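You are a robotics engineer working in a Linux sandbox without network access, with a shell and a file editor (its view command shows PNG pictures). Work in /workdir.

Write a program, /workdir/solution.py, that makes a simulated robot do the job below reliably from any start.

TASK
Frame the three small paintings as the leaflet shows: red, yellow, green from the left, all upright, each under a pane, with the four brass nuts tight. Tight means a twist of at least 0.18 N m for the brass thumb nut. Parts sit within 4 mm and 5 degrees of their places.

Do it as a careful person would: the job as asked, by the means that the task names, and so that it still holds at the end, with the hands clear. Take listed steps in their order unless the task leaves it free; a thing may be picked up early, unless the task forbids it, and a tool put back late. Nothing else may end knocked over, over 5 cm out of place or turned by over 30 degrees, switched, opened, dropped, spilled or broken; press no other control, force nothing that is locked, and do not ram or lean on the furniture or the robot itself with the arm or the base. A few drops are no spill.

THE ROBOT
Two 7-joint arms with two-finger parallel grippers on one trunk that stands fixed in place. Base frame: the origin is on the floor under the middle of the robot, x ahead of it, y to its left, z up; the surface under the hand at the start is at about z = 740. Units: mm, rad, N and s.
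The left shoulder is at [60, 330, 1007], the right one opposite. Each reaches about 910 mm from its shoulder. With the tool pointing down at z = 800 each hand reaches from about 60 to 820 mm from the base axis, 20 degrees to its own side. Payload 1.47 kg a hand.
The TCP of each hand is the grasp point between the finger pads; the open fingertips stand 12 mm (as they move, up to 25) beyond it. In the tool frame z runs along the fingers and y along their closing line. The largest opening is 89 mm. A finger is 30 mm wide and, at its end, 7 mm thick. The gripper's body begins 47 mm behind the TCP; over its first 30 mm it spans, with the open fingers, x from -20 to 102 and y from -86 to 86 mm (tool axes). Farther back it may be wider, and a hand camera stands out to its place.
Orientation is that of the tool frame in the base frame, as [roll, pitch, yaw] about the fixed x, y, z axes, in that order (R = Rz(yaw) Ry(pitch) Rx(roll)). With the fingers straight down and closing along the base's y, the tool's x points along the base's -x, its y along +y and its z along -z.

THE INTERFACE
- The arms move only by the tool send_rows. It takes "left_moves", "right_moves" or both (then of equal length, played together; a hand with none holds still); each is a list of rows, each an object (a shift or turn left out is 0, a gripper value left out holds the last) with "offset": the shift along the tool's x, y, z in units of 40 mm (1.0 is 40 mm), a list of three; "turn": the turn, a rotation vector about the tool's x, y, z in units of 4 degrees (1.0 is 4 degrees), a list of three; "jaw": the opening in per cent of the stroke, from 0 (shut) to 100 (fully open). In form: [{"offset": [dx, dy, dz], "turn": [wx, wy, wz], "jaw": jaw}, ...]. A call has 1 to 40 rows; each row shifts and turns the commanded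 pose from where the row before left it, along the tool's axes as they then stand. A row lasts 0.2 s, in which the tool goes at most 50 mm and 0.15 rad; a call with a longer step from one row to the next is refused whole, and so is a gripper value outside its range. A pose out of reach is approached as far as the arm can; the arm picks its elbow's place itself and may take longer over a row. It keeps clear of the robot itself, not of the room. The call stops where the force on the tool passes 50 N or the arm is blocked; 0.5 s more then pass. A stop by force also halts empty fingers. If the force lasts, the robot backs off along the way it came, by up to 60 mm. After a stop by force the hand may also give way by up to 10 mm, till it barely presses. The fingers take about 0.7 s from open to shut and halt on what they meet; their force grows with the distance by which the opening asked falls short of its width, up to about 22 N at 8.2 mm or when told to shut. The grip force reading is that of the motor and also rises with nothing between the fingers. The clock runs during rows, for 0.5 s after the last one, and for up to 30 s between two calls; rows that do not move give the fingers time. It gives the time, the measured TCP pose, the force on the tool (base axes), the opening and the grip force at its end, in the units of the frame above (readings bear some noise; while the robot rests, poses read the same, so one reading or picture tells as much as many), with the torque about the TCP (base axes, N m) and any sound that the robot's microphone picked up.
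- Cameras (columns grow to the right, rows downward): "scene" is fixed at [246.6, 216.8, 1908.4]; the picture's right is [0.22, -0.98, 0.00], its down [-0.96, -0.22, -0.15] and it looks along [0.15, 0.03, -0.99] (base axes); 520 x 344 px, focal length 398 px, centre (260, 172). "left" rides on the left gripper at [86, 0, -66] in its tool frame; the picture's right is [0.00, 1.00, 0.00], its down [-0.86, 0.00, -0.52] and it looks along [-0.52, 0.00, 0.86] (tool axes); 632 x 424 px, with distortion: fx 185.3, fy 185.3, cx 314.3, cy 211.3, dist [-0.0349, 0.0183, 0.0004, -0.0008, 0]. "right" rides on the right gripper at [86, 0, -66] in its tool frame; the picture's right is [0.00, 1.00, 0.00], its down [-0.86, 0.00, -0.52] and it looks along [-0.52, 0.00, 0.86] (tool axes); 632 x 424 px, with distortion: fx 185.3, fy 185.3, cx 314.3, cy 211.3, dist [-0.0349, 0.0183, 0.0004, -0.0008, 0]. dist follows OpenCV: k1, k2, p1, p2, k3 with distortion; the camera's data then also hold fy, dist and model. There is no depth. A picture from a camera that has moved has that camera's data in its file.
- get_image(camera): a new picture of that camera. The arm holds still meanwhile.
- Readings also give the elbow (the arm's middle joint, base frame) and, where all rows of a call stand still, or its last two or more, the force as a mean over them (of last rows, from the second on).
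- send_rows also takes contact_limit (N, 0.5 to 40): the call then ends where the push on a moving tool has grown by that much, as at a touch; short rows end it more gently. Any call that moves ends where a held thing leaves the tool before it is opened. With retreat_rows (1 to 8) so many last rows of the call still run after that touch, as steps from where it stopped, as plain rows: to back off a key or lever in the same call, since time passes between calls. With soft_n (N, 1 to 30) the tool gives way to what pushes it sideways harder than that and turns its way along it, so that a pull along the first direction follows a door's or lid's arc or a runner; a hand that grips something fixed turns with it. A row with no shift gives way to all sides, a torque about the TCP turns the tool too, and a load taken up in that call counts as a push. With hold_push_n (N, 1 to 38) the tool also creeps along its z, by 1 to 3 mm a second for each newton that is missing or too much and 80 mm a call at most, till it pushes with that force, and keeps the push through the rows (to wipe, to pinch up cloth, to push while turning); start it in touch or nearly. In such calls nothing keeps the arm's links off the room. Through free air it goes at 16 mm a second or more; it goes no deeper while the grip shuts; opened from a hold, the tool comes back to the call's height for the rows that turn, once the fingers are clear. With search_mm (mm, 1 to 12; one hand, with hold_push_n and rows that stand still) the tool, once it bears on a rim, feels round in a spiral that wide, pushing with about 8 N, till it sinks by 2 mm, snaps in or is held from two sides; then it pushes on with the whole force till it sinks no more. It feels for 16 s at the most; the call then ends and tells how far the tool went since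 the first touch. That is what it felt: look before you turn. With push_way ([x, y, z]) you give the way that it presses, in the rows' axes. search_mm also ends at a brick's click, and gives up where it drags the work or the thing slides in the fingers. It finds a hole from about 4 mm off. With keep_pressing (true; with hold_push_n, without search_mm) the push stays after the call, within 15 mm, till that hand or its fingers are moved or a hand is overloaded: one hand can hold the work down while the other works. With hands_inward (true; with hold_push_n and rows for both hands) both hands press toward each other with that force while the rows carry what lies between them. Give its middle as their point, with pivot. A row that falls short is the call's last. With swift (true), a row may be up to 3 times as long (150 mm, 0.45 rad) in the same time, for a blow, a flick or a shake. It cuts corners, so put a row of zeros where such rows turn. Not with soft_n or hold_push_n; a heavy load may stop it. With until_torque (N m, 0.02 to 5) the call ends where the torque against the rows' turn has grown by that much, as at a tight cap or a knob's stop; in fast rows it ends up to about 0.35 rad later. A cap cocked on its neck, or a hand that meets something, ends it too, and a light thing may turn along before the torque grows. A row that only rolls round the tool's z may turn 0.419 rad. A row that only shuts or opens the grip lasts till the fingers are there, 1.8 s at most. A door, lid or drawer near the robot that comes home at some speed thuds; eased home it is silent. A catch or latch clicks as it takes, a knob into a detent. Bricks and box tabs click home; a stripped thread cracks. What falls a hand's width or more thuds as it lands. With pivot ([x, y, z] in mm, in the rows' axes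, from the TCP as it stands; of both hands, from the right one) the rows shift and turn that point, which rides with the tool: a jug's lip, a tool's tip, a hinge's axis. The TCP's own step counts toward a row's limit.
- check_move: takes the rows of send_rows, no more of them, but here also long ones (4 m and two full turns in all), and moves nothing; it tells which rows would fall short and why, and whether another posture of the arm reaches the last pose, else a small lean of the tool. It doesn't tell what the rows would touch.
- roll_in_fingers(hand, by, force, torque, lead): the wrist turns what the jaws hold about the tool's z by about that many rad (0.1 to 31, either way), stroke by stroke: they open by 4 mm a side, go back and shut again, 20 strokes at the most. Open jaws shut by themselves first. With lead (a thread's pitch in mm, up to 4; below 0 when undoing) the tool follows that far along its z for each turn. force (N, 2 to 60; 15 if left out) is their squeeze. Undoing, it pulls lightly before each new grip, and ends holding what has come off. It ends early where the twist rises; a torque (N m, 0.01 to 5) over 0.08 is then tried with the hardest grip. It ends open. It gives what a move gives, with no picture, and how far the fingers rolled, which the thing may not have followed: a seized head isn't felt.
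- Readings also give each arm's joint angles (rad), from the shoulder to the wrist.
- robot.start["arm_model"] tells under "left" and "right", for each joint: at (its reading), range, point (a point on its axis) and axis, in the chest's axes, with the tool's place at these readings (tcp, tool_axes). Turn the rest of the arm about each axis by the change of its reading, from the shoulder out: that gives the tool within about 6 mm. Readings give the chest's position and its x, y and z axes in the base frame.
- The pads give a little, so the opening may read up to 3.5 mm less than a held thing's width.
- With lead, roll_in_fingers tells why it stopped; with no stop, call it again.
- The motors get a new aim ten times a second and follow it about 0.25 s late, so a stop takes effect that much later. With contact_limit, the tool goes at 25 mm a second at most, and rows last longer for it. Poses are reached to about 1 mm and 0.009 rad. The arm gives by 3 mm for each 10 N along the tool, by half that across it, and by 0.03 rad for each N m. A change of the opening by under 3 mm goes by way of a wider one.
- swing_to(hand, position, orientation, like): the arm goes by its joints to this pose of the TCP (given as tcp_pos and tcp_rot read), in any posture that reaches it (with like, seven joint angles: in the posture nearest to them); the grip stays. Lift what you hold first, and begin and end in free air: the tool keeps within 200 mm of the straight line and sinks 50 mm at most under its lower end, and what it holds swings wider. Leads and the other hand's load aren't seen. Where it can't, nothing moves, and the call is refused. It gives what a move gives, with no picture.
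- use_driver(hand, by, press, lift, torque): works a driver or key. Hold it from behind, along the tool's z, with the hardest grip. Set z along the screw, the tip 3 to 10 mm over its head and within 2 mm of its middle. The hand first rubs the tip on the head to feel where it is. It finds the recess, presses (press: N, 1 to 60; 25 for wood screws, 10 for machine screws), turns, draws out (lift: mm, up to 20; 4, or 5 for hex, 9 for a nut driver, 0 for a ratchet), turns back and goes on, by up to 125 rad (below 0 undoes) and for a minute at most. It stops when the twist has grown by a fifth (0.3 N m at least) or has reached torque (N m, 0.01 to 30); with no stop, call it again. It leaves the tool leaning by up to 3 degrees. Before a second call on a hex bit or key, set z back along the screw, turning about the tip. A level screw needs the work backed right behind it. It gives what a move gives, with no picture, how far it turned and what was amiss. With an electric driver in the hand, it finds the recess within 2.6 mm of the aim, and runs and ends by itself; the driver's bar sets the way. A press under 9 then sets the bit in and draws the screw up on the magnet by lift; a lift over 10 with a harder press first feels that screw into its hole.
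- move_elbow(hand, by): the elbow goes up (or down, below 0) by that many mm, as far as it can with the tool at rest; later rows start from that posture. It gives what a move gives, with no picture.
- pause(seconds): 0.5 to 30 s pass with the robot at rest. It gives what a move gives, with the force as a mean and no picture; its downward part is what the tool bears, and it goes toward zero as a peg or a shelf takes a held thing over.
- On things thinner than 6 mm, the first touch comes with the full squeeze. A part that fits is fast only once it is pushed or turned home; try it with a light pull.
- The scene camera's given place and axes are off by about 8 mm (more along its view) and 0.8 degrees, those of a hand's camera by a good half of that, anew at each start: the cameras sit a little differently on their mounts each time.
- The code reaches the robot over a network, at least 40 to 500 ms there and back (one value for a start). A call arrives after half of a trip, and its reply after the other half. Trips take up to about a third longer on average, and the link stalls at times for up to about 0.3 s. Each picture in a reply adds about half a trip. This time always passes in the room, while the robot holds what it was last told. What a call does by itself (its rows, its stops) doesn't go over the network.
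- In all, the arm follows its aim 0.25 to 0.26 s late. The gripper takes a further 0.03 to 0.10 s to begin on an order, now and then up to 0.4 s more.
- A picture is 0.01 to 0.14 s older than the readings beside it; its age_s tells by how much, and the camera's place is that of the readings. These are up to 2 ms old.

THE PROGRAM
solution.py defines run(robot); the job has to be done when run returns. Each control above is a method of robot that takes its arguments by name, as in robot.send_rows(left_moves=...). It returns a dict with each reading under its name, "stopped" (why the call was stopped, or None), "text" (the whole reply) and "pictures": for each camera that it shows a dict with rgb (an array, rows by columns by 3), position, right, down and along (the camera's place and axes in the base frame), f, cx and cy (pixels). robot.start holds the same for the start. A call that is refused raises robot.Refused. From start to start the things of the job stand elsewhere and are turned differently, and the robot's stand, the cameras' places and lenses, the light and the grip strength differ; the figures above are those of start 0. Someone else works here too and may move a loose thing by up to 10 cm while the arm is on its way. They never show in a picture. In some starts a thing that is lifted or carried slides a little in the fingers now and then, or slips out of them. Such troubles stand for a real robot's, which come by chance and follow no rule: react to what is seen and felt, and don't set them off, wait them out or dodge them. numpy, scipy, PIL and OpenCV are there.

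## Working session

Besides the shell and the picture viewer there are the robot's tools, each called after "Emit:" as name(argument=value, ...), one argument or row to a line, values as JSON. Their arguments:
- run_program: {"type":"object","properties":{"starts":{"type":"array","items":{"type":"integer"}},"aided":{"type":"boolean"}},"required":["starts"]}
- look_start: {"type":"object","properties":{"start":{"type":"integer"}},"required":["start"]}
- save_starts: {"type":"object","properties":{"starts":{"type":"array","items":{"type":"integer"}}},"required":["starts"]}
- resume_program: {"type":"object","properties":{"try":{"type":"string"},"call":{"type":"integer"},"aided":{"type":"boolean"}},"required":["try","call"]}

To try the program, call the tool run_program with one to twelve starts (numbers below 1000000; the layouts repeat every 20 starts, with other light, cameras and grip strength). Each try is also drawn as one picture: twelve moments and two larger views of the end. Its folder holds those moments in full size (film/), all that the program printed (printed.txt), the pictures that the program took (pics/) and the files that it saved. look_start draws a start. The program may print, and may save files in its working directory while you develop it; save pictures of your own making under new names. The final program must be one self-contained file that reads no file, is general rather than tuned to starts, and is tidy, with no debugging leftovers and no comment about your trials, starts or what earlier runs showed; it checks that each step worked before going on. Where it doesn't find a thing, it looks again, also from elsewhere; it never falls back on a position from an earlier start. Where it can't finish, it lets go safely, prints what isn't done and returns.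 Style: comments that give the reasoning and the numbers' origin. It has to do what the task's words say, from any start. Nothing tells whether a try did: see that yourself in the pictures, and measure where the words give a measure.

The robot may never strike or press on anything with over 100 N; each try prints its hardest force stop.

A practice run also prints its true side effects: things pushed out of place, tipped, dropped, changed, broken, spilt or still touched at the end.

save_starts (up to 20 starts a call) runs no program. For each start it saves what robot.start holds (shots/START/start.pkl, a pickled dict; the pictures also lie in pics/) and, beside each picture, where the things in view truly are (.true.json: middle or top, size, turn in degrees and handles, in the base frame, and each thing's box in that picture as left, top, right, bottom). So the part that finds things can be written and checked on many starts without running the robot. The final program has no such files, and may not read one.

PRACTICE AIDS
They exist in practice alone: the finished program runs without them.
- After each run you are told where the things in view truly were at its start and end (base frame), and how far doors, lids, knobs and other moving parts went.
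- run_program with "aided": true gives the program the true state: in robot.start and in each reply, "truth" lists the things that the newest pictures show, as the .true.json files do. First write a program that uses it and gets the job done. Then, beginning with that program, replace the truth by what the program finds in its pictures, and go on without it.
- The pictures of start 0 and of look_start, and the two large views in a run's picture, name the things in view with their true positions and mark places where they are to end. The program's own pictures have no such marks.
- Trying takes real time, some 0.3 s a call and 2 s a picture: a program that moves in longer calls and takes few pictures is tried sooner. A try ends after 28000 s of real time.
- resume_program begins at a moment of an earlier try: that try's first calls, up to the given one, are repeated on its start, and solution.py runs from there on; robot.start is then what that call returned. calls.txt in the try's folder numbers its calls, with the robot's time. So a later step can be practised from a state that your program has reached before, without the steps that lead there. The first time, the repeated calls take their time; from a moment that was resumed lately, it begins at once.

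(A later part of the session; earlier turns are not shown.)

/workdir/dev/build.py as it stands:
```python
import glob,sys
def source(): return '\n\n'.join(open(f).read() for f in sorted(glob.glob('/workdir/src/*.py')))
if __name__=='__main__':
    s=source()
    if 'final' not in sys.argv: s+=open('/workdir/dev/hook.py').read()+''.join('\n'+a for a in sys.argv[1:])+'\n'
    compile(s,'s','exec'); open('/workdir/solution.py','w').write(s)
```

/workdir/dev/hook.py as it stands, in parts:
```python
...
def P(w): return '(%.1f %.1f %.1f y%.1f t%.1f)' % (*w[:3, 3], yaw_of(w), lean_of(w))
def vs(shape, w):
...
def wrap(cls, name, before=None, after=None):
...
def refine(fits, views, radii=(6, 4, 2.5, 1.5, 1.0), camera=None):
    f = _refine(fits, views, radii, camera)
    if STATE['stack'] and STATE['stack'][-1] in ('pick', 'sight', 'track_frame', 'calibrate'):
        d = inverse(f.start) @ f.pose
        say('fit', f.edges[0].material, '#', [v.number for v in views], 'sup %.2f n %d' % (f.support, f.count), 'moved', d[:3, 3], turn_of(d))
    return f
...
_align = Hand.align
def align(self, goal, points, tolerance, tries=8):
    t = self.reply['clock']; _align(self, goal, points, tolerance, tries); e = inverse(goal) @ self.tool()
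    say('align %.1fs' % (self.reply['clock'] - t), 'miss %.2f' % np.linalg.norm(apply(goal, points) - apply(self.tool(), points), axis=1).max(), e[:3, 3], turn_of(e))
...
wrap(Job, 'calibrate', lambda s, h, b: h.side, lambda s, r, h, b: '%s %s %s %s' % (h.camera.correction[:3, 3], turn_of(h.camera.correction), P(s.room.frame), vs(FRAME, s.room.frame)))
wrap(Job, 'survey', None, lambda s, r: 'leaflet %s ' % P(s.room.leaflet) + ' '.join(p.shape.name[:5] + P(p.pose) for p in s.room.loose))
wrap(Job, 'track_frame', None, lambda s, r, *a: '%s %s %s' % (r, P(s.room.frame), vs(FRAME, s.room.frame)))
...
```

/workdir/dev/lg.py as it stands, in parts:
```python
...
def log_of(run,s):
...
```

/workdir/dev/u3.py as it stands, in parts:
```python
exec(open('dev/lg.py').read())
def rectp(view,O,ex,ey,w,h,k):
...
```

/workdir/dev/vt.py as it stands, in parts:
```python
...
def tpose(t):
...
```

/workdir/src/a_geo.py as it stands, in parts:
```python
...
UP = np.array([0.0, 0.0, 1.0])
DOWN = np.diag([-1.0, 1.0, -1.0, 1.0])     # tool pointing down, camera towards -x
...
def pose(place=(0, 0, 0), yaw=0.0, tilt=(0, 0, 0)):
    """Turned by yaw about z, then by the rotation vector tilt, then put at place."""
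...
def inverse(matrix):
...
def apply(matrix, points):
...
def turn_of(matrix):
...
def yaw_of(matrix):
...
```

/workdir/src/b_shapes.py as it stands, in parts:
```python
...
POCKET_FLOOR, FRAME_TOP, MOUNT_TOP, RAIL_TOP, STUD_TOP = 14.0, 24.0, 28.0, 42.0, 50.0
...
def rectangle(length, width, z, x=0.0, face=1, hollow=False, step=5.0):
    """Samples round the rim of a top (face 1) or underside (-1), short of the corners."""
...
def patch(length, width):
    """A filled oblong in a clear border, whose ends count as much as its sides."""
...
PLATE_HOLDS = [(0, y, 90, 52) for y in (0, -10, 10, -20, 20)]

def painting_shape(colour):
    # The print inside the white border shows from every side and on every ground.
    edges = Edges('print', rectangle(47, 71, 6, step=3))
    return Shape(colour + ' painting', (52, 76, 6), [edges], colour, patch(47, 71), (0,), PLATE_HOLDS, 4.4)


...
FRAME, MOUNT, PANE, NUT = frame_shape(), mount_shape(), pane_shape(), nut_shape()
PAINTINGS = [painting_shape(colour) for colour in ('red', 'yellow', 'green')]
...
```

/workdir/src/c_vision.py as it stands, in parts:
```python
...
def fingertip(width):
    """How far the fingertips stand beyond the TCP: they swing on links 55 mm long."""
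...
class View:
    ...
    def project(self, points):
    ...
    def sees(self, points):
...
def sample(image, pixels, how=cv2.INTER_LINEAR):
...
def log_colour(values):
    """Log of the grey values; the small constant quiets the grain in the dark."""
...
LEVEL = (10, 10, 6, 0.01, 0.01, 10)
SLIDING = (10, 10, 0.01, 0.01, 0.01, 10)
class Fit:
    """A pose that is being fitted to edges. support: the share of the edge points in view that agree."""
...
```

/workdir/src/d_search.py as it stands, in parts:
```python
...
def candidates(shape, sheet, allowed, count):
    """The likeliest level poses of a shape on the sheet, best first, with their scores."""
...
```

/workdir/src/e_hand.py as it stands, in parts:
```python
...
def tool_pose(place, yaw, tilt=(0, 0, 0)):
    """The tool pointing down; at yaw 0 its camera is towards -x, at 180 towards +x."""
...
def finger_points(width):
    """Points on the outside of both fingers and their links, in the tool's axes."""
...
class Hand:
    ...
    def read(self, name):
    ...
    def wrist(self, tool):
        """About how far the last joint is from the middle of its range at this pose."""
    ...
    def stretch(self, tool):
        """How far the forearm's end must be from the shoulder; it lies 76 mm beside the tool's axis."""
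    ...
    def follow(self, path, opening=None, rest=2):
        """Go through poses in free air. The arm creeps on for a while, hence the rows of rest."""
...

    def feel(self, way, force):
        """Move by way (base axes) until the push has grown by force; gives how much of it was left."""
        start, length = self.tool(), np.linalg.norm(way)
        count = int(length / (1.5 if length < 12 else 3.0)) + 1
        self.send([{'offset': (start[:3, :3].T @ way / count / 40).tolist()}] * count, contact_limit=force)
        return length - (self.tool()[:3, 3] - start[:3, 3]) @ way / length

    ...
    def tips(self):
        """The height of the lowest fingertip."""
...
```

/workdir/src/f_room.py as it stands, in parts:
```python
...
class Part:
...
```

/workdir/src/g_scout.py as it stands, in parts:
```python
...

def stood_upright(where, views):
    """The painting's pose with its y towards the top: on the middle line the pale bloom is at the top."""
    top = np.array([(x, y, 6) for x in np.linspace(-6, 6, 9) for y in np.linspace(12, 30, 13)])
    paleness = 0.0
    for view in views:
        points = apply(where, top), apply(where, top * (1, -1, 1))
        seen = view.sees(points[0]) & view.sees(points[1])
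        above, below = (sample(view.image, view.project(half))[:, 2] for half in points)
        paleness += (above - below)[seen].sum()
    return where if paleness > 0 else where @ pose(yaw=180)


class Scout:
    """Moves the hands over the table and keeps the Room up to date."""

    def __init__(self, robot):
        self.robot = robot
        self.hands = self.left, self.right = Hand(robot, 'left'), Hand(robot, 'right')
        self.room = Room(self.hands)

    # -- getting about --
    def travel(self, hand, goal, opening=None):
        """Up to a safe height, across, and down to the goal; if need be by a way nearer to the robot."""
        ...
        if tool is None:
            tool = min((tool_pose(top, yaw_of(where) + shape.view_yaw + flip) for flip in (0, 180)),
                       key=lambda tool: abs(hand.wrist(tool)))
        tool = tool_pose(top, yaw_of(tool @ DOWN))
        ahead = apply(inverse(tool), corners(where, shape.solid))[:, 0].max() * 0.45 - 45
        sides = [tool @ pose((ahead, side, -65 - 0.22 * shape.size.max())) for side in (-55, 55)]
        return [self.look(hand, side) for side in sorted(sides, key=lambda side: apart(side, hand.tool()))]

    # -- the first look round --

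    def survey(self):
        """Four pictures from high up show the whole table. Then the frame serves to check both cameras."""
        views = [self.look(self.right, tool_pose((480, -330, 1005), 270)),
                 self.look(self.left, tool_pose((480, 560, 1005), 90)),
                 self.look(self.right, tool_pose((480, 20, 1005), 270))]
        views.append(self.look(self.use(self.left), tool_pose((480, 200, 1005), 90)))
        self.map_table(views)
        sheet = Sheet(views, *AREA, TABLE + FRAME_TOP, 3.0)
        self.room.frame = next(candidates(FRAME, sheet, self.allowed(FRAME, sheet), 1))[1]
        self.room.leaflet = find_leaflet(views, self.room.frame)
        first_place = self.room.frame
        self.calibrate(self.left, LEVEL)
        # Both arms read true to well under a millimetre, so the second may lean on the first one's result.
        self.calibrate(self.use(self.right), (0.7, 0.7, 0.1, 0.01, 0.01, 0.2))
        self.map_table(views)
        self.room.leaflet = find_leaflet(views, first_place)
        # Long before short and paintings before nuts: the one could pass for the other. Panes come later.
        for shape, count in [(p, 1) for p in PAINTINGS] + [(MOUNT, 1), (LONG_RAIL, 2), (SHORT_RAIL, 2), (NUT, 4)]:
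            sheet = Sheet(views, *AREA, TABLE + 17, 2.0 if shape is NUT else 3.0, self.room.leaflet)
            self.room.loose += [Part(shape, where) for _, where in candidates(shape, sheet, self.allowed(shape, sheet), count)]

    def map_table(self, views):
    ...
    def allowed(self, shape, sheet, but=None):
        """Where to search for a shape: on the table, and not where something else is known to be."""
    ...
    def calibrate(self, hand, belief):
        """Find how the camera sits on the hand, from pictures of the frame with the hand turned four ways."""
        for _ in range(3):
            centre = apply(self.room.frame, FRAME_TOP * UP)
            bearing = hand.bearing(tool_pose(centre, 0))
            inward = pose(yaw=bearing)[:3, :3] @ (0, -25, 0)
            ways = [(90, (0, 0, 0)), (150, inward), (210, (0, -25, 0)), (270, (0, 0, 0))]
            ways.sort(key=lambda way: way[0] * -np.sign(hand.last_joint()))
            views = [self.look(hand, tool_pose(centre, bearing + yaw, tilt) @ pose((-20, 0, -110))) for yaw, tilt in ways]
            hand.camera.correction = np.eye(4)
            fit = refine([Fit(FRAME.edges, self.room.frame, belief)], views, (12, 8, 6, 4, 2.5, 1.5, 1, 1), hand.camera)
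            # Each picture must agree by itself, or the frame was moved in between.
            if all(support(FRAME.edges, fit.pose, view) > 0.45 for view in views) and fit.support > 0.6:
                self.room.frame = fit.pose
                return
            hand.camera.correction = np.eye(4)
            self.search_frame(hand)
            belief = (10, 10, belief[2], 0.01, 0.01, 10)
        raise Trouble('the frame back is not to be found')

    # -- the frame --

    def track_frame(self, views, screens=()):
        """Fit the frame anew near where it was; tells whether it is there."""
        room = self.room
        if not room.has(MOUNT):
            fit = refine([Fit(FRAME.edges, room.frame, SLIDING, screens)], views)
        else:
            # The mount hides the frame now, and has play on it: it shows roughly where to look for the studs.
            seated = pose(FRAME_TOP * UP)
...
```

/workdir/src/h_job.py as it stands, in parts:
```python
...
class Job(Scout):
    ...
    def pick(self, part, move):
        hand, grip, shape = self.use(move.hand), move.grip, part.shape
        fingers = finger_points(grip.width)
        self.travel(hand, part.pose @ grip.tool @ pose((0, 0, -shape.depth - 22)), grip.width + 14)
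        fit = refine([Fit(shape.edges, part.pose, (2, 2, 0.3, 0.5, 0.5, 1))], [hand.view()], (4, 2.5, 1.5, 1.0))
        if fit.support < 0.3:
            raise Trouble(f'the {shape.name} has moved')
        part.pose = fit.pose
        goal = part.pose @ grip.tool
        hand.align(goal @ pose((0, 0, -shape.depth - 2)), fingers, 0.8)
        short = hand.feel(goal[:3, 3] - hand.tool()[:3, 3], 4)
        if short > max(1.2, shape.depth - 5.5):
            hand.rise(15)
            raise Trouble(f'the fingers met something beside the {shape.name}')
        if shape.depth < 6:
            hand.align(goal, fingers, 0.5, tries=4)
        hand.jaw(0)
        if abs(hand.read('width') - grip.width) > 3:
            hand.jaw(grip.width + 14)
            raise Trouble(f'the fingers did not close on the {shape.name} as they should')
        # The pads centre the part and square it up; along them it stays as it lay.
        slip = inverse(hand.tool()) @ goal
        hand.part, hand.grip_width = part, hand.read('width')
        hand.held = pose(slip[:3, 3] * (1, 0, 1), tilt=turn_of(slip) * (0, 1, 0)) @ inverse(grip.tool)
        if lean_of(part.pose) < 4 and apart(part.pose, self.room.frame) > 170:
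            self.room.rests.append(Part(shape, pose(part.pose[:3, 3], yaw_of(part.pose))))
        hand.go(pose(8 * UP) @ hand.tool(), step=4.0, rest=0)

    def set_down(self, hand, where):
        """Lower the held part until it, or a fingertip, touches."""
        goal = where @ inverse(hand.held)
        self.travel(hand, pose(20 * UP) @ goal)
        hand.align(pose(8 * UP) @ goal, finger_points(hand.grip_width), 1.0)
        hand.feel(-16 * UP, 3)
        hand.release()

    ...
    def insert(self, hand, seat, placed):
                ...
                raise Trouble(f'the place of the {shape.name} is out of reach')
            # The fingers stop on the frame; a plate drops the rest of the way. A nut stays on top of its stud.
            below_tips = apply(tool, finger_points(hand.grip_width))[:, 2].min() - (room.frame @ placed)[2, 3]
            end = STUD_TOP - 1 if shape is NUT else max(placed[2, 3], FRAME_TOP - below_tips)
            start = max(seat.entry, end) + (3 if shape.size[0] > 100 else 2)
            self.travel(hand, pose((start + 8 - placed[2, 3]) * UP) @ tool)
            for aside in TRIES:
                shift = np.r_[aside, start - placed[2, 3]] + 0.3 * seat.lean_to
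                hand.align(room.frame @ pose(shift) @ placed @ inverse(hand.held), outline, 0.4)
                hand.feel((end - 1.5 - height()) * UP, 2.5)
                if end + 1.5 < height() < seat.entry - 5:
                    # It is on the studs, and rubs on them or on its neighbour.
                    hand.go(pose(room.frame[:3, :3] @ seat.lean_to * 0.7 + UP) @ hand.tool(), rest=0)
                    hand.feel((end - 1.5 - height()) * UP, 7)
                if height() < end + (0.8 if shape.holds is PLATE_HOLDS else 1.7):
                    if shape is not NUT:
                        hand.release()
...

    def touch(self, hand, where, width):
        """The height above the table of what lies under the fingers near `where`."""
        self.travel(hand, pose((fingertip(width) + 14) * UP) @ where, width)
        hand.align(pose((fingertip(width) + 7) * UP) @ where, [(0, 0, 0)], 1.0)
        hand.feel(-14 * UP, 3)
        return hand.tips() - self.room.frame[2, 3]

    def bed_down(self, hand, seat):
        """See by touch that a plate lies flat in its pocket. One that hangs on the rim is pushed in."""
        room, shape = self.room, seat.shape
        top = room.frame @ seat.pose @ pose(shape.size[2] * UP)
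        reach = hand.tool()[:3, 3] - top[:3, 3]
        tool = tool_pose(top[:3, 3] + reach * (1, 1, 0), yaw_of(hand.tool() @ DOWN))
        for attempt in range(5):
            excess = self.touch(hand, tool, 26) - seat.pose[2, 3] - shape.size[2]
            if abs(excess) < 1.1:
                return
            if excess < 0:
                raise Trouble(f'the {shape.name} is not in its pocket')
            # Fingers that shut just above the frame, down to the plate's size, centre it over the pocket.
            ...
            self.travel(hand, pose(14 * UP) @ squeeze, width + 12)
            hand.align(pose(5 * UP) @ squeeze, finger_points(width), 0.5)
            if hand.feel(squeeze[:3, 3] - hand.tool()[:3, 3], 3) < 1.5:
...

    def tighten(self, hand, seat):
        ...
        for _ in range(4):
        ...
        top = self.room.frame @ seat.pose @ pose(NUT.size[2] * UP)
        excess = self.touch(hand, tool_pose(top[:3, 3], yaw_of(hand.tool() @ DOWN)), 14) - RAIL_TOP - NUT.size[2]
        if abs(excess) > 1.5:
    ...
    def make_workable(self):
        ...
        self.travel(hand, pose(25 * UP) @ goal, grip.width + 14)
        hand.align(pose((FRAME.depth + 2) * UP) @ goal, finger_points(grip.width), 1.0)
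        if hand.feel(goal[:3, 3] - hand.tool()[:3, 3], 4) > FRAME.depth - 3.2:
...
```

View /workdir/view/t.png

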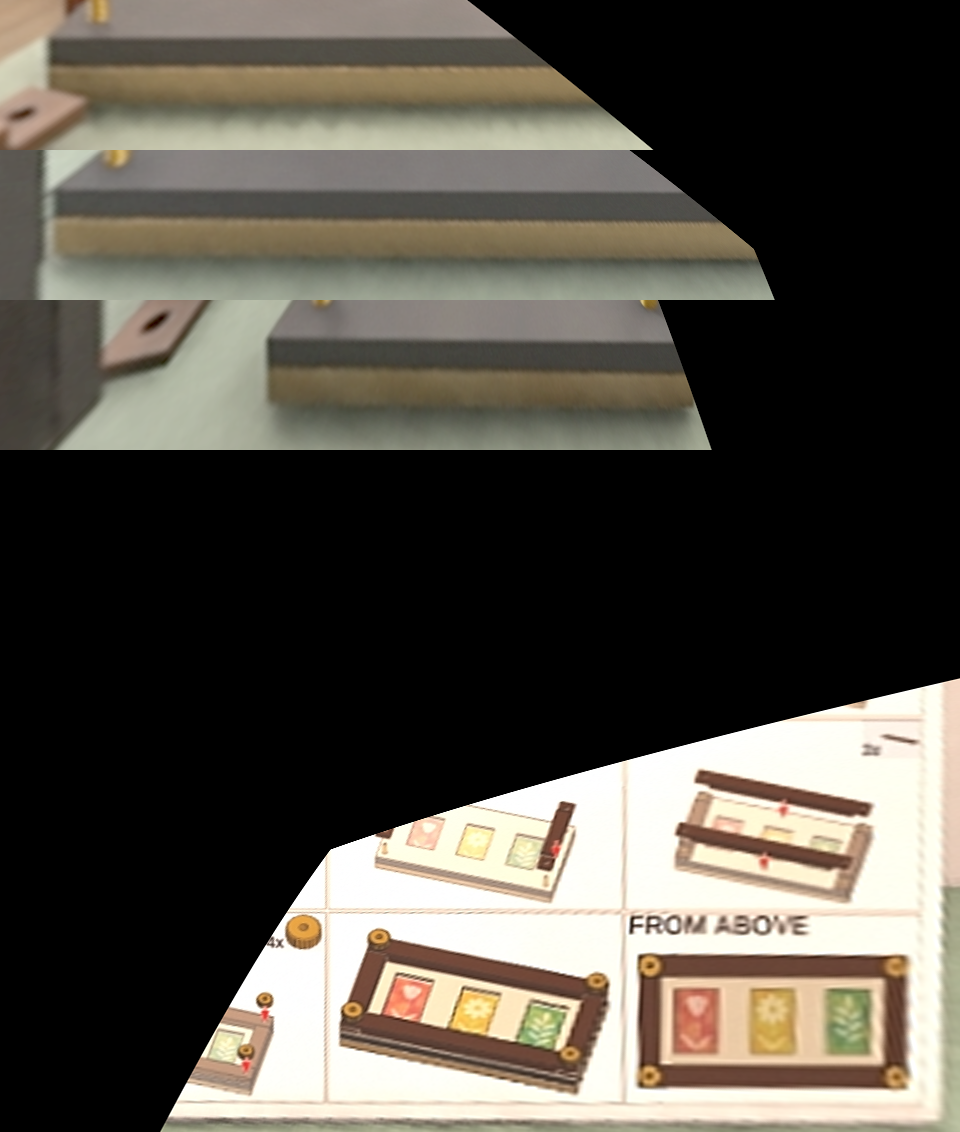

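```bash
cd /workdir
python - <<'EOF'
import re
def sub(f,a,b,n=1):
    s=open(f).read(); assert s.count(a)>=1,(f,a); open(f,'w').write(s.replace(a,b) if n==0 else s.replace(a,b,n))
B,E,G,H='src/b_shapes.py','src/e_hand.py','src/g_scout.py','src/h_job.py'
sub(B,"rectangle(47, 71, 6, step=3)","rectangle(47.8, 71.8, 6, step=3)")
sub(B,"patch(47, 71), (0,), PLATE_HOLDS, 4.4)","patch(48, 72), (0,), PLATE_HOLDS, 4.2)")
s=open(G).read()
a=s.index("def stood_upright"); b=s.index("class Scout")
s=s[:a]+'''def stood_upright(where, views):
    """The painting's pose with its y towards the top. All three show a pale plant whose leaves rise from the stem."""
    x, y = np.meshgrid(np.arange(-20.0, 21), np.arange(-32.0, 33))
    points, rising = apply(where, np.dstack([x, y, np.full_like(x, 6)])), 0.0
    for view in views:
        if view.sees(points).all():
            pale = cv2.GaussianBlur(sample(view.image, view.project(points))[..., 2], (0, 0), 1)
            upwards, across = np.gradient(pale)
            # Right of the stem, the edges of a rising leaf have slopes of opposite signs; left of it, of the same.
            rising -= (np.clip(x / 6, -1, 1) * upwards * across).sum()
    return where if rising > 0 else where @ pose(yaw=180)


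'''+s[b:]
open(G,'w').write(s)
s=open(E).read()
a=s.index("    def align("); b=s.index("    def feel(")
s=s[:a]+'''    def align(self, goal, points, level, height, tries=8):
        """Correct until the points (tool axes) are all where they should be, within these two tolerances.

        Each move ends with a new error of its own, so only part of what is left is corrected.
        """
        for attempt in range(tries):
            tool = self.tool()
            miss = apply(goal, points) - apply(tool, points)
            worst = max(np.linalg.norm(miss[:, :2], axis=1).max() / level, abs(miss[:, 2].mean()) / height)
            if worst < 1 + attempt / tries:
                return
            error, gain = inverse(tool) @ goal, 0.9 if abs(miss).max() > 2.5 else 0.65
            self.follow([tool @ pose(gain * error[:3, 3], tilt=gain * turn_of(error))], rest=1)

'''+s[b:]
open(E,'w').write(s)
sub(H,"fingers, 0.8)","fingers, 0.9, 1.0)")
sub(H,"hand.align(goal, fingers, 0.5, tries=4)","hand.align(goal, fingers, 1.5, 0.35, tries=5)")
sub(H,"finger_points(hand.grip_width), 1.0)","finger_points(hand.grip_width), 1.5, 2.0)")
sub(H,"outline, 0.4)","outline, 0.45, 1.0)")
sub(H,"finger_points(width), 0.5)","finger_points(width), 0.5, 1.5)")
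sub(H,"finger_points(grip.width), 1.0)","finger_points(grip.width), 1.2, 1.0)")
s=open(H).read()
a=s.index("    def touch("); b=s.index("    def bed_down(")
s=s[:a]+s[b:]; open(H,'w').write(s)
sub(H,"self.touch(hand, tool, 26) -","self.touch(hand, tool) -")
sub(H,"yaw_of(hand.tool() @ DOWN)), 14) -","yaw_of(hand.tool() @ DOWN))) -")
sub(G,"    # -- the first look round --\n",'''    def touch(self, hand, where):
        """How high above the frame's underside the surface is that is expected at this tool pose."""
        opening = 14
        self.travel(hand, pose((fingertip(opening) + 14) * UP) @ where, opening)
        hand.align(pose((fingertip(opening) + 7) * UP) @ where, [(0, 0, 0)], 2.0, 2.0)
        hand.feel(-14 * UP, 3)
        # Empty fingers end 0.6 mm short of where they do when they squeeze.
        return hand.tips() + 0.6 - self.room.frame[2, 3]

    # -- the first look round --
''')
sub(G,'''        self.room.frame = next(candidates(FRAME, sheet, self.allowed(FRAME, sheet), 1))[1]
''','''        _, frame = next(candidates(FRAME, sheet, self.allowed(FRAME, sheet), 1))
        # The frame is the same both ways round; its top is taken to be the side away from the robot.
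        self.room.frame = frame if frame[0, 1] > 0 else frame @ pose(yaw=180)
''')
sub(G,'''        self.calibrate(self.left, LEVEL)
''','''        self.feel_height(self.left, self.calibrate(self.left, LEVEL))
''')
sub(G,"(0.7, 0.7, 0.1, 0.01, 0.01, 0.2))","(0.7, 0.7, 0.01, 0.01, 0.01, 0.2))")
sub(G,'''            self.room.loose += [Part(shape, where) for _, where in candidates(shape, sheet, self.allowed(shape, sheet), count)]
''','''            for _, where in candidates(shape, sheet, self.allowed(shape, sheet), count):
                self.room.loose.append(Part(shape, stood_upright(where, views) if shape in PAINTINGS else where))
''')
sub(G,'''                self.room.frame = fit.pose
                return
            hand.camera.correction''','''                self.room.frame = fit.pose
                return views
            hand.camera.correction''')
sub(G,'''    # -- the frame --
''','''    def feel_height(self, hand, views):
        """Pictures hardly tell a lower frame from a higher camera; a touch on the frame's wall does."""
        room = self.room
        tools = [room.frame @ tool_pose((x, y, FRAME_TOP), yaw) for x, y, *_ in FRAME.holds for yaw in (0, 180)]
        tool = min(tools, key=lambda tool: hand.stretch(tool) + abs(hand.wrist(tool)))
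        error = self.touch(hand, tool) - FRAME_TOP
        if abs(error) < 3:
            fit = Fit(FRAME.edges, pose(error * UP) @ room.frame, SLIDING)
            room.frame = refine([fit], views, (4, 2.5, 1.5, 1, 1), hand.camera).pose

    # -- the frame --
''')
K='dev/hook.py'
sub(K,"def align(self, goal, points, tolerance, tries=8):","def align(self, goal, points, *a, **k):")
sub(K,"_align(self, goal, points, tolerance, tries)","_align(self, goal, points, *a, **k)")
sub(K,"wrap(Job, 'survey',","wrap(Job, 'feel_height', None, lambda s, r, h, v: '%s %s %s' % (h.camera.correction[:3, 3], P(s.room.frame), vs(FRAME, s.room.frame)))\nwrap(Job, 'survey',")
sub(K,"('pick', 'sight', 'track_frame', 'calibrate')","('pick', 'sight', 'track_frame')")
EOF
cat > dev/u4.py <<'EOF'
exec(open('dev/lg.py').read())
import inspect
src=open('src/g_scout.py').read(); a=src.index('def stood_upright'); b=src.index('class Scout')
exec(src[a:b].replace("return where if rising > 0 else where @ pose(yaw=180)","return rising"))
rng=np.random.default_rng(0)
for s in (0,3,13):
    L,cams=log_of('012',s)
    for l in L[1:]:
        if l['stack'][-1] not in('survey','inspect'): continue
        out=[]
        for t in l['truth']:
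            if 'painting' in t['name']:
                r=[stood_upright(tpose(t)@pose((*rng.normal(0,1.5,2),0),rng.normal(0,2)),[l['view']]) for _ in range(5)]
                if any(r): out.append('%s %.2f'%(t['name'][0],min(r)))
        print(s,l['n'],l['stack'][-1][:3],out,end=' | ')
    print()
EOF
python dev/u4.py
```

```text
0 1 sur ['y 0.27'] | 0 2 sur [] | 0 3 sur ['r 0.47', 'y 0.06', 'g 0.96'] | 0 4 sur [] | 0 13 ins ['r 1.03', 'y 0.39', 'g 1.50'] | 0 14 ins ['r 1.17', 'y 0.41', 'g 1.88'] | 0 19 ins ['r 0.83', 'g 0.65'] | 0 20 ins ['r 1.37', 'y 0.15'] | 0 25 ins ['r 0.89', 'y 0.31', 'g 1.92'] | 0 26 ins ['r 1.10', 'y 0.35', 'g 2.06'] | 0 30 ins ['y 0.38', 'g 1.73'] | 0 31 ins ['y 0.24'] | 0 34 ins ['y 0.21', 'g 1.82'] | 0 35 ins ['r 0.57', 'g 1.97'] | 0 40 ins ['r 0.52', 'g 1.75'] | 0 41 ins ['g 1.82'] | 0 46 ins ['r 0.51', 'g 1.63'] | 0 47 ins ['y 0.23', 'g 1.78'] | 
3 1 sur ['r 0.84', 'y 0.18'] | 3 2 sur [] | 3 3 sur ['g 0.25'] | 3 4 sur [] | 3 13 ins ['r 0.99', 'y 0.33', 'g 2.15'] | 3 14 ins ['r 0.83', 'y 0.23'] | 3 17 ins ['r 0.66', 'y 0.30', 'g 1.46'] | 3 18 ins ['r 0.77', 'g 1.40'] | 3 21 ins ['y 0.29', 'g 1.02'] | 3 22 ins ['g 1.65'] | 3 24 ins ['y 0.29', 'g 1.05'] | 3 25 ins ['g 1.88'] | 
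13 1 sur ['y 0.35'] | 13 2 sur [] | 13 3 sur ['r 0.43', 'y 0.02', 'g 1.37'] | 13 4 sur [] | 13 13 ins ['r 0.39', 'y 0.14', 'g 1.17'] | 13 14 ins ['r 0.60', 'y 0.14', 'g 1.98'] | 13 17 ins ['y 0.36'] | 13 18 ins ['y 0.36', 'g 2.26'] | 13 20 ins ['y 0.14'] | 13 21 ins ['r 1.09', 'y 0.23'] | 13 24 ins ['g 3.05'] | 13 25 ins ['r 1.56', 'g 2.30'] | 
```

```bash
cd /workdir && cat > dev/ed.py <<'EOF'
def sub(f,a,b,n=1):
    s=open(f).read(); assert s.count(a)>=1,(f,a); open(f,'w').write(s.replace(a,b) if n==0 else s.replace(a,b,n))
def between(f,a,b,new):
    s=open(f).read(); i=s.index(a); j=s.index(b,i+1) if b else len(s); open(f,'w').write(s[:i]+new+s[j:])
A,B,C,D,E,F,G,H=['src/%s.py'%n for n in 'a_geo b_shapes c_vision d_search e_hand f_room g_scout h_job'.split()]; K='dev/hook.py'
EOF
python - <<'EOF'
exec(open('dev/ed.py').read())
between(G,"    for view in views:\n        if view.sees(points).all():","    return where if rising",'''    for view in views:
        seen = cv2.erode(view.sees(points).astype(np.uint8), np.ones((5, 5), np.uint8))
        pale = cv2.GaussianBlur(log_colour(sample(view.image, view.project(points))[..., 2]), (0, 0), 1)
        upwards, across = np.gradient(pale)
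        # Right of the stem, the edges of a rising leaf have slopes of opposite signs; left of it, of the same.
        rising -= (np.clip(x / 6, -1, 1) * upwards * across * seen * seen[::-1]).sum()
''')
EOF
python dev/u4.py; python dev/build.py
```

```text
0 1 sur ['y 2.11'] | 0 2 sur [] | 0 3 sur ['r 1.74', 'y 0.57', 'g 2.28'] | 0 4 sur [] | 0 13 ins ['r 4.87', 'y 2.99', 'g 4.94'] | 0 14 ins ['r 4.66', 'y 3.12', 'g 6.28'] | 0 19 ins ['r 4.06', 'g 1.41'] | 0 20 ins ['r 4.62', 'y 0.95', 'g -0.00'] | 0 25 ins ['r 4.50', 'y 3.72', 'g 5.37'] | 0 26 ins ['r 4.25', 'y 2.03', 'g 5.27'] | 0 30 ins ['r 0.26', 'y 3.66', 'g 6.29'] | 0 31 ins ['y 3.52', 'g 5.37'] | 0 34 ins ['r 1.63', 'y 5.05', 'g 6.25'] | 0 35 ins ['r 3.74', 'y -0.00', 'g 6.27'] | 0 40 ins ['r 3.61', 'y 2.82', 'g 6.05'] | 0 41 ins ['r -0.01', 'g 6.20'] | 0 46 ins ['r 3.16', 'y 0.72', 'g 5.88'] | 0 47 ins ['r 1.41', 'y 5.16', 'g 6.15'] | 
3 1 sur ['r 3.66', 'y 1.62'] | 3 2 sur [] | 3 3 sur ['r 0.77', 'y 1.15', 'g 1.32'] | 3 4 sur [] | 3 13 ins ['r 4.57', 'y 2.70', 'g 5.89'] | 3 14 ins ['r 4.04', 'y 1.94', 'g 3.71'] | 3 17 ins ['r 4.58', 'y 1.50', 'g 5.60'] | 3 18 ins ['r 4.35', 'g 5.24'] | 3 21 ins ['y 2.08', 'g 5.85'] | 3 22 ins ['r 2.60', 'y 1.36', 'g 5.82'] | 3 24 ins ['y 2.04', 'g 5.47'] | 3 25 ins ['r 1.95', 'y 1.49', 'g 5.26'] | 
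13 1 sur ['y 2.12'] | 13 2 sur [] | 13 3 sur ['r 3.85', 'y 1.11', 'g 4.95'] | 13 4 sur [] | 13 13 ins ['r 5.48', 'y 4.80', 'g 6.48'] | 13 14 ins ['r 4.99', 'y 4.51', 'g 6.38'] | 13 17 ins ['y 3.14', 'g 3.02'] | 13 18 ins ['y 4.36', 'g 7.11'] | 13 20 ins ['r -0.06', 'y 5.34'] | 13 21 ins ['r 3.93', 'y 5.70', 'g 0.00'] | 13 24 ins ['r 0.12', 'g 6.30'] | 13 25 ins ['r 5.15', 'y 2.69', 'g 7.07'] | 
```

Emit:
run_program(
  starts=[0,9,4,18],
  aided=true,
)

```text
start 0: the program ran to its end; ended at 818 s after 476 calls; force stops 0; side effects: none; picture: runs/014_start0/film.png
truly, at the start (base frame, mm): frame back middle [494.0, 169.0, 765.0], turned -175.0 degrees; red painting middle [490.0, -120.0, 757.0], turned -91.0 degrees; acrylic pane middle [596.0, -34.0, 756.0], turned -91.0 degrees; yellow painting middle [490.0, -207.0, 757.0], turned -91.0 degrees; acrylic pane middle [595.0, -121.0, 756.0], turned -91.0 degrees; green painting middle [491.0, -33.0, 757.0], turned -91.0 degrees; acrylic pane middle [595.0, -208.0, 756.0], turned -91.0 degrees; window mount middle [484.0, 445.0, 756.0], turned 3.0 degrees; short frame rail middle [312.0, -13.0, 753.0], turned 97.0 degrees; long frame rail middle [470.0, 679.0, 747.0], turned 2.0 degrees; short frame rail middle [396.0, -289.0, 747.0], turned 2.0 degrees; long frame rail middle [415.0, 582.0, 760.0], turned 6.0 degrees; brass thumb nut middle [401.0, -145.0, 753.0], turned -78.0 degrees; brass thumb nut middle [411.0, -226.0, 753.0], turned 89.0 degrees; brass thumb nut middle [361.0, -204.0, 753.0], turned -68.0 degrees; brass thumb nut middle [293.0, -302.0, 747.0], turned 44.0 degrees
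truly, at the end (base frame, mm): frame back middle [494.0, 169.0, 765.0], turned -175.0 degrees; red painting middle [575.0, 177.0, 757.0], turned -175.0 degrees; acrylic pane middle [576.0, 177.0, 762.0], turned -175.0 degrees; yellow painting middle [494.0, 169.0, 757.0], turned -174.0 degrees; acrylic pane middle [495.0, 169.0, 762.0], turned 5.0 degrees; green painting middle [413.0, 163.0, 757.0], turned -175.0 degrees; acrylic pane middle [412.0, 162.0, 762.0], turned 5.0 degrees; window mount middle [489.0, 449.0, 756.0], turned 3.0 degrees; short frame rail middle [312.0, -13.0, 753.0], turned 97.0 degrees; long frame rail middle [470.0, 679.0, 747.0], turned 2.0 degrees; short frame rail middle [396.0, -289.0, 747.0], turned 2.0 degrees; long frame rail middle [415.0, 582.0, 760.0], turned 6.0 degrees; brass thumb nut middle [401.0, -145.0, 753.0], turned -78.0 degrees; brass thumb nut middle [411.0, -226.0, 753.0], turned 89.0 degrees; brass thumb nut middle [361.0, -204.0, 753.0], turned -68.0 degrees; brass thumb nut middle [293.0, -302.0, 747.0], turned 44.0 degrees
Trying again: the fingers did not close on the yellow painting as they should.
Trying again: the frame back is not to be found.
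Trying again: the frame back is not to be found.
Trying again: the frame back is not to be found.
Trying again: the frame back is not to be found.
Trying again: the frame back is not to be found.
Stopped: the frame back is not to be found. Not in place: window mount, short rail, short rail, long rail, long rail, nut, nut, nut, nut.
 817.6 END real 1142 s

start 9: the program ran to its end; ended at 768 s after 446 calls; force stops 0; side effects: none; picture: runs/014_start9/film.png
truly, at the start (base frame, mm): frame back middle [541.0, 183.0, 765.0], turned -91.0 degrees; red painting middle [485.0, -125.0, 757.0], turned -90.0 degrees; acrylic pane middle [590.0, -38.0, 756.0], turned -90.0 degrees; yellow painting middle [485.0, -212.0, 757.0], turned -90.0 degrees; acrylic pane middle [590.0, -125.0, 756.0], turned -90.0 degrees; green painting middle [485.0, -38.0, 757.0], turned -90.0 degrees; acrylic pane middle [590.0, -212.0, 756.0], turned -90.0 degrees; window mount middle [483.0, 452.0, 756.0], turned -1.0 degrees; short frame rail middle [407.0, -70.0, 757.0], turned -90.0 degrees; long frame rail middle [484.0, 559.0, 761.0], turned -1.0 degrees; short frame rail middle [326.0, 115.0, 747.0], turned 72.0 degrees; long frame rail middle [448.0, 671.0, 754.0], turned 27.0 degrees; brass thumb nut middle [370.0, -189.0, 753.0], turned -13.0 degrees; brass thumb nut middle [407.0, -252.0, 753.0], turned -61.0 degrees; brass thumb nut middle [309.0, -184.0, 750.0], turned -162.0 degrees; brass thumb nut middle [307.0, -306.0, 747.0], turned -142.0 degrees
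truly, at the end (base frame, mm): frame back middle [541.0, 183.0, 765.0], turned -91.0 degrees; red painting middle [543.0, 265.0, 757.0], turned -92.0 degrees; acrylic pane middle [542.0, 266.0, 762.0], turned -91.0 degrees; yellow painting middle [541.0, 183.0, 757.0], turned -91.0 degrees; acrylic pane middle [539.0, 101.0, 762.0], turned -92.0 degrees; green painting middle [539.0, 101.0, 757.0], turned -91.0 degrees; acrylic pane middle [540.0, 182.0, 762.0], turned -91.0 degrees; window mount middle [485.0, 453.0, 756.0], turned 0.0 degrees; short frame rail middle [407.0, -70.0, 757.0], turned -90.0 degrees; long frame rail middle [484.0, 559.0, 761.0], turned -1.0 degrees; short frame rail middle [326.0, 115.0, 747.0], turned 72.0 degrees; long frame rail middle [448.0, 672.0, 754.0], turned 27.0 degrees; brass thumb nut middle [370.0, -189.0, 753.0], turned -13.0 degrees; brass thumb nut middle [407.0, -252.0, 753.0], turned -61.0 degrees; brass thumb nut middle [309.0, -184.0, 750.0], turned -162.0 degrees; brass thumb nut middle [307.0, -306.0, 747.0], turned -142.0 degrees
Trying again: the fingers met something beside the pane.
Trying again: the frame back is not to be found.
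Trying again: the frame back is not to be found.
Trying again: the frame back is not to be found.
Trying again: the frame back is not to be found.
Trying again: the frame back is not to be found.
Stopped: the frame back is not to be found. Not in place: window mount, short rail, short rail, long rail, long rail, nut, nut, nut, nut.
 767.9 END real 1088 s

start 4: the program ran to its end; ended at 570 s after 378 calls; force stops 0; side effects: none; picture: runs/014_start4/film.png
truly, at the start (base frame, mm): frame back middle [442.0, 128.0, 765.0], turned 14.0 degrees; red painting middle [485.0, -225.0, 757.0], turned -90.0 degrees; acrylic pane middle [590.0, -138.0, 756.0], turned -90.0 degrees; yellow painting middle [485.0, -312.0, 757.0], turned -90.0 degrees; acrylic pane middle [590.0, -225.0, 756.0], turned -90.0 degrees; green painting middle [485.0, -138.0, 757.0], turned -90.0 degrees; acrylic pane middle [590.0, -312.0, 756.0], turned -90.0 degrees; window mount middle [471.0, 344.0, 756.0], turned 2.0 degrees; short frame rail middle [467.0, -36.0, 747.0], turned 158.0 degrees; long frame rail middle [412.0, 447.0, 761.0], turned 2.0 degrees; short frame rail middle [357.0, -118.0, 757.0], turned -96.0 degrees; long frame rail middle [531.0, 589.0, 747.0], turned -3.0 degrees; brass thumb nut middle [407.0, -280.0, 753.0], turned 90.0 degrees; brass thumb nut middle [533.0, -400.0, 747.0], turned 1.0 degrees; brass thumb nut middle [305.0, -312.0, 747.0], turned -40.0 degrees; brass thumb nut middle [325.0, -375.0, 750.0], turned -16.0 degrees
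truly, at the end (base frame, mm): frame back middle [442.0, 129.0, 765.0], turned 14.0 degrees; red painting middle [522.0, 149.0, 757.0], turned -165.0 degrees; acrylic pane middle [565.0, 1.0, 742.0], turned -120.0 degrees; yellow painting middle [443.0, 128.0, 757.0], turned -165.0 degrees; acrylic pane middle [590.0, -225.0, 756.0], turned -90.0 degrees; green painting middle [364.0, 108.0, 757.0], turned -166.0 degrees; acrylic pane middle [590.0, -312.0, 756.0], turned -90.0 degrees; window mount middle [471.0, 344.0, 756.0], turned 2.0 degrees; short frame rail middle [467.0, -36.0, 747.0], turned 158.0 degrees; long frame rail middle [412.0, 447.0, 761.0], turned 2.0 degrees; short frame rail middle [357.0, -118.0, 757.0], turned -96.0 degrees; long frame rail middle [531.0, 589.0, 747.0], turned -3.0 degrees; brass thumb nut middle [407.0, -280.0, 753.0], turned 90.0 degrees; brass thumb nut middle [533.0, -400.0, 747.0], turned 1.0 degrees; brass thumb nut middle [305.0, -312.0, 747.0], turned -40.0 degrees; brass thumb nut middle [325.0, -375.0, 750.0], turned -16.0 degrees
Trying again: the fingers met something beside the yellow painting.
Trying again: the yellow painting does not go into its place.
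Stopped: row 1 steps farther than a row can; nothing moved. Not in place: pane, pane, pane, window mount, short rail, short rail, long rail, long rail, nut, nut, nut, nut.
 570.3 END real 728 s

start 18: the program ran to its end; ended at 193 s after 87 calls; force stops 0; side effects: none; picture: runs/014_start18/film.png
truly, at the start (base frame, mm): frame back middle [571.0, 127.0, 765.0], turned -91.0 degrees; red painting middle [535.0, -175.0, 757.0], turned -90.0 degrees; acrylic pane middle [640.0, -88.0, 756.0], turned -90.0 degrees; yellow painting middle [535.0, -262.0, 757.0], turned -90.0 degrees; acrylic pane middle [640.0, -175.0, 756.0], turned -90.0 degrees; green painting middle [535.0, -88.0, 757.0], turned -90.0 degrees; acrylic pane middle [640.0, -262.0, 756.0], turned -90.0 degrees; window mount middle [527.0, 393.0, 756.0], turned -1.0 degrees; short frame rail middle [400.0, -331.0, 755.0], turned -92.0 degrees; long frame rail middle [491.0, 619.0, 747.0], turned -179.0 degrees; short frame rail middle [397.0, 156.0, 747.0], turned -39.0 degrees; long frame rail middle [531.0, 552.0, 761.0], turned -1.0 degrees; brass thumb nut middle [457.0, -230.0, 753.0], turned 90.0 degrees; brass thumb nut middle [458.0, -295.0, 753.0], turned 37.0 degrees; brass thumb nut middle [405.0, -230.0, 753.0], turned 90.0 degrees; brass thumb nut middle [345.0, -361.0, 747.0], turned 114.0 degrees
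truly, at the end (base frame, mm): frame back middle [571.0, 127.0, 765.0], turned -91.0 degrees; red painting middle [535.0, -43.0, 756.0], turned -91.0 degrees; acrylic pane middle [640.0, -88.0, 756.0], turned -90.0 degrees; yellow painting middle [430.0, 17.0, 743.0], turned -90.0 degrees; acrylic pane middle [640.0, -175.0, 756.0], turned -90.0 degrees; green painting middle [535.0, -87.0, 757.0], turned -90.0 degrees; acrylic pane middle [640.0, -262.0, 756.0], turned -90.0 degrees; window mount middle [527.0, 393.0, 756.0], turned -1.0 degrees; short frame rail middle [400.0, -331.0, 755.0], turned -92.0 degrees; long frame rail middle [491.0, 619.0, 747.0], turned -179.0 degrees; short frame rail middle [397.0, 156.0, 747.0], turned -39.0 degrees; long frame rail middle [531.0, 552.0, 761.0], turned -1.0 degrees; brass thumb nut middle [457.0, -230.0, 753.0], turned 90.0 degrees; brass thumb nut middle [458.0, -295.0, 753.0], turned 37.0 degrees; brass thumb nut middle [405.0, -230.0, 753.0], turned 90.0 degrees; brass thumb nut middle [345.0, -361.0, 747.0], turned 114.0 degrees
Trying again: the red painting slipped out of the left hand.
Trying again: the fingers met something beside the yellow painting.
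Stopped: row 1 steps farther than a row can; nothing moved. Not in place: red painting, yellow painting, green painting, pane, pane, pane, window mount, short rail, short rail, long rail, long rail, nut, nut, nut, nut.
 192.4 END real 254 s
```

```bash
cd /workdir && cut -c1-230 runs/014_start18/trace.txt
```

```text
  18.0   calibrate left
  34.5   calibrate -> [2.43 6.58 7.03] [ 0.11  0.12 -0.15] (570.7 127.2 740.8 y-90.6 t0.0) TRUE-ERR [-0.3  0.2  0.8] yaw 0.4 tilt 0
  43.1       align 1.2s miss 1.42 [ 1.31  0.3  -0.46] [-0.02  0.4   0.01]
  45.0       feel -> left 5.8 of 14.0 tips 763.9 part  F [-0.1, -0.1, 0.5] T [-0.02, 0.02, -0.02] stop
  45.0     touch -> 23.8
  45.0   feel_height -> [2.5  6.49 7.28] (570.7 127.2 740.5 y-90.6 t0.0) TRUE-ERR [-0.3  0.2  0.5] yaw 0.4 tilt 0
  50.5   calibrate right
  66.2   calibrate -> [ 1.97  0.42 -7.54] [-0.6  -0.52  0.4 ] (570.9 127.0 740.5 y-90.5 t0.0) TRUE-ERR [-0.1 -0.   0.5] yaw 0.5 tilt 0
  66.2 survey -> leaflet (770.0 162.0 744.0 y-7.0 t30.0) red p(534.0 -175.0 751.0 y-90.8 t0.0) yello(537.0 -262.0 751.0 y-90.8 t0.0) green(537.0 -91.0 751.0 y-90.0 t0.0) windo(528.0 395.0 753.0 y-1.2 t0.0) long (492.0 617.0 743.0 
  66.2 fill ===== red painting [-82.   0.  14.]
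  93.0   inspect left red painting (534.0 -175.0 751.0 y-90.8 t0.0)
  99.6     measure # [13, 14] (534.8 -174.6 754.5 y-90.1 t0.2) sup 1.00 n 144 TRUE-ERR [-0.3  0.4  0.5] yaw -0.1 tilt 0
  99.6   pick left cost 0.0 grip (0.0 0.0 24.8 y-90.0 t0.0) goal (571.7 209.0 754.5 y-90.5 t0.0) seat j [0.785, 1.031, 0.25, 0.855, -0.222, 1.274, 0.962]
 103.5     fit print # [15] sup 1.00 n 72 moved [ 0.29 -0.2  -0.04] [0.12 0.09 0.07]
 106.2     align 2.7s miss 1.08 [-0.17  0.74 -0.44] [-0.1   0.18  0.2 ]
 108.0     feel -> left -0.8 of 6.7 tips 758.5 part  F [0.8, 0.1, 0.3] T [0.02, -0.02, -0.03] 
 109.2     align 1.2s miss 0.55 [ 0.29 -0.04  0.16] [-0.1   0.18  0.2 ]
 110.9     jaw -> 0: w 52.1 f 28 tips 756.4 F [0.1, 0.9, -0.2]
 112.2   insert 
 115.5       !! left stopped in row 5 (left hand): the held thing left the tool; the commanded pose is now the measured one [] [0.454, 0.578, 0.232, 1.651, -0.164, 0.929, 0.752] (538.3 -28.5 834.9 y-179.8 t0.3)
 115.5       TROUBLE the red painting slipped out of the left hand
 115.5     TROUBLE the red painting slipped out of the left hand
 115.5   TROUBLE the red painting slipped out of the left hand
 115.5 fill ===== yellow painting [ 0.  0. 14.]
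 127.2   inspect right yellow painting (537.0 -262.0 751.0 y-90.8 t0.0)
 132.1     measure # [16, 17] (535.2 -261.8 754.6 y-90.0 t0.2) sup 1.00 n 144 TRUE-ERR [0.2 0.1 0.6] yaw 0.0 tilt 0
 132.1   pick right cost 0.0 grip (0.0 0.0 24.8 y-90.0 t0.0) goal (570.9 127.0 754.5 y-90.5 t0.0) seat j [2.417, -0.347, -2.122, 2.197, -0.415, 0.799, 0.579]
 135.8     fit print # [18] sup 1.00 n 72 moved [0.1  0.44 0.24] [ 0.06 -0.   -0.02]
 138.6     align 2.8s miss 0.66 [ 0.05  0.06 -0.42] [-0.13  0.08  0.23]
 140.4     feel -> left 2.0 of 6.6 tips 761.4 part  F [-0.1, 1.2, -0.5] T [0.01, 0.02, -0.05] 
 141.5     TROUBLE the fingers met something beside the yellow painting
 141.5   TROUBLE the fingers met something beside the yellow painting
 141.5 fill ===== yellow painting [ 0.  0. 14.]
 141.5   inspect right yellow painting (535.6 -262.0 754.8 y-90.0 t0.2)
 155.4     measure # [19, 20] (535.2 -261.8 754.6 y-89.9 t0.2) sup 1.00 n 144 TRUE-ERR [0.2 0.2 0.6] yaw 0.1 tilt 0
 155.4   pick right cost 0.0 grip (0.0 0.0 24.8 y-90.0 t0.0) goal (570.9 127.0 754.5 y-90.5 t0.0) seat j [2.412, -0.328, -2.108, 2.215, -0.401, 0.798, 0.567]
 159.2     fit print # [21] sup 1.00 n 72 moved [0.01 0.37 0.14] [ 0.1   0.12 -0.06]
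 163.2     align 4.0s miss 1.83 [ 0.72  0.44 -1.29] [ 0.1  -0.13  0.17]
 165.2     feel -> left -1.3 of 7.5 tips 757.9 part  F [0.7, 0.1, -0.9] T [-0.02, 0.0, 0.02] 
 166.3     align 1.1s miss 1.09 [-0.71  0.66 -0.2 ] [-0.18  0.04 -0.12]
 168.2     jaw -> 0: w 52.3 f 28 tips 756.8 F [0.3, -0.3, 0.3]
 169.6   insert 
 173.9       !! right None ['right hand out of reach, approached as far as the arm can: row 9 (row 9: joint 1 at its end (1 is at the shoulder); short by 40.0 mm and 0.0 rad)'] [3.061, -1.351, -1.606, 1.403, -1.351, 1.571, 1.33] (
 173.9       fit print # [22] sup 1.00 n 44 moved [0.61 0.21 0.43] [-0.26 -0.59  0.21]
 173.9         fit dark # [22] sup 0.71 n 132 moved [ 0.13 -0.    0.  ] [0. 0. 0.]
 173.9       track_frame -> True (570.9 126.8 740.5 y-90.5 t0.0) TRUE-ERR [-0.1 -0.2  0.5] yaw 0.5 tilt 0
 173.9     sight -> (528.7 85.8 816.2 y-90.4 t0.4) TRUE-ERR [ 0.7 -0.2  1.2] yaw -0.4 tilt 1 elbow [351.9, -300.5, 1069.2]
 175.5     !! right None ['right hand out of reach, approached as far as the arm can: row 1 (row 1: joint 1 at its end (1 is at the shoulder); short by 30.0 mm and 0.0 rad)'] [3.06, -1.349, -1.606, 1.405, -1.349, 1.569, 1.328] (52
 176.4     !! right None ['right hand out of reach, approached as far as the arm can: row 1 (row 1: joint 1 at its end (1 is at the shoulder); short by 22.0 mm and 0.0 rad)'] [3.061, -1.351, -1.609, 1.4, -1.349, 1.567, 1.326] (528
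 176.4     !! right None ['right hand out of reach, approached as far as the arm can: row 1 (row 1: joint 1 at its end (1 is at the shoulder); short by 22.0 mm and 0.0 rad)'] [3.061, -1.351, -1.609, 1.4, -1.349, 1.567, 1.326] (528
 176.4 set_down (432.0 16.0 740.0 y-90.0 t0.0)
 182.4   align 1.2s miss 0.83 [ 0.53 -0.25 -0.55] [ 0.07 -0.01 -0.04]
 184.3   feel -> left 8.5 of 16.0 tips 742.1 part [431.5  16.5 741.1] F [-1.3, -0.2, 0.0] T [0.04, -0.01, 0.03] stop
 186.7   jaw -> 64: w 65.4 f 0 tips 744.4 F [0.2, -0.1, -0.3]
 192.4 END real 254 s
```

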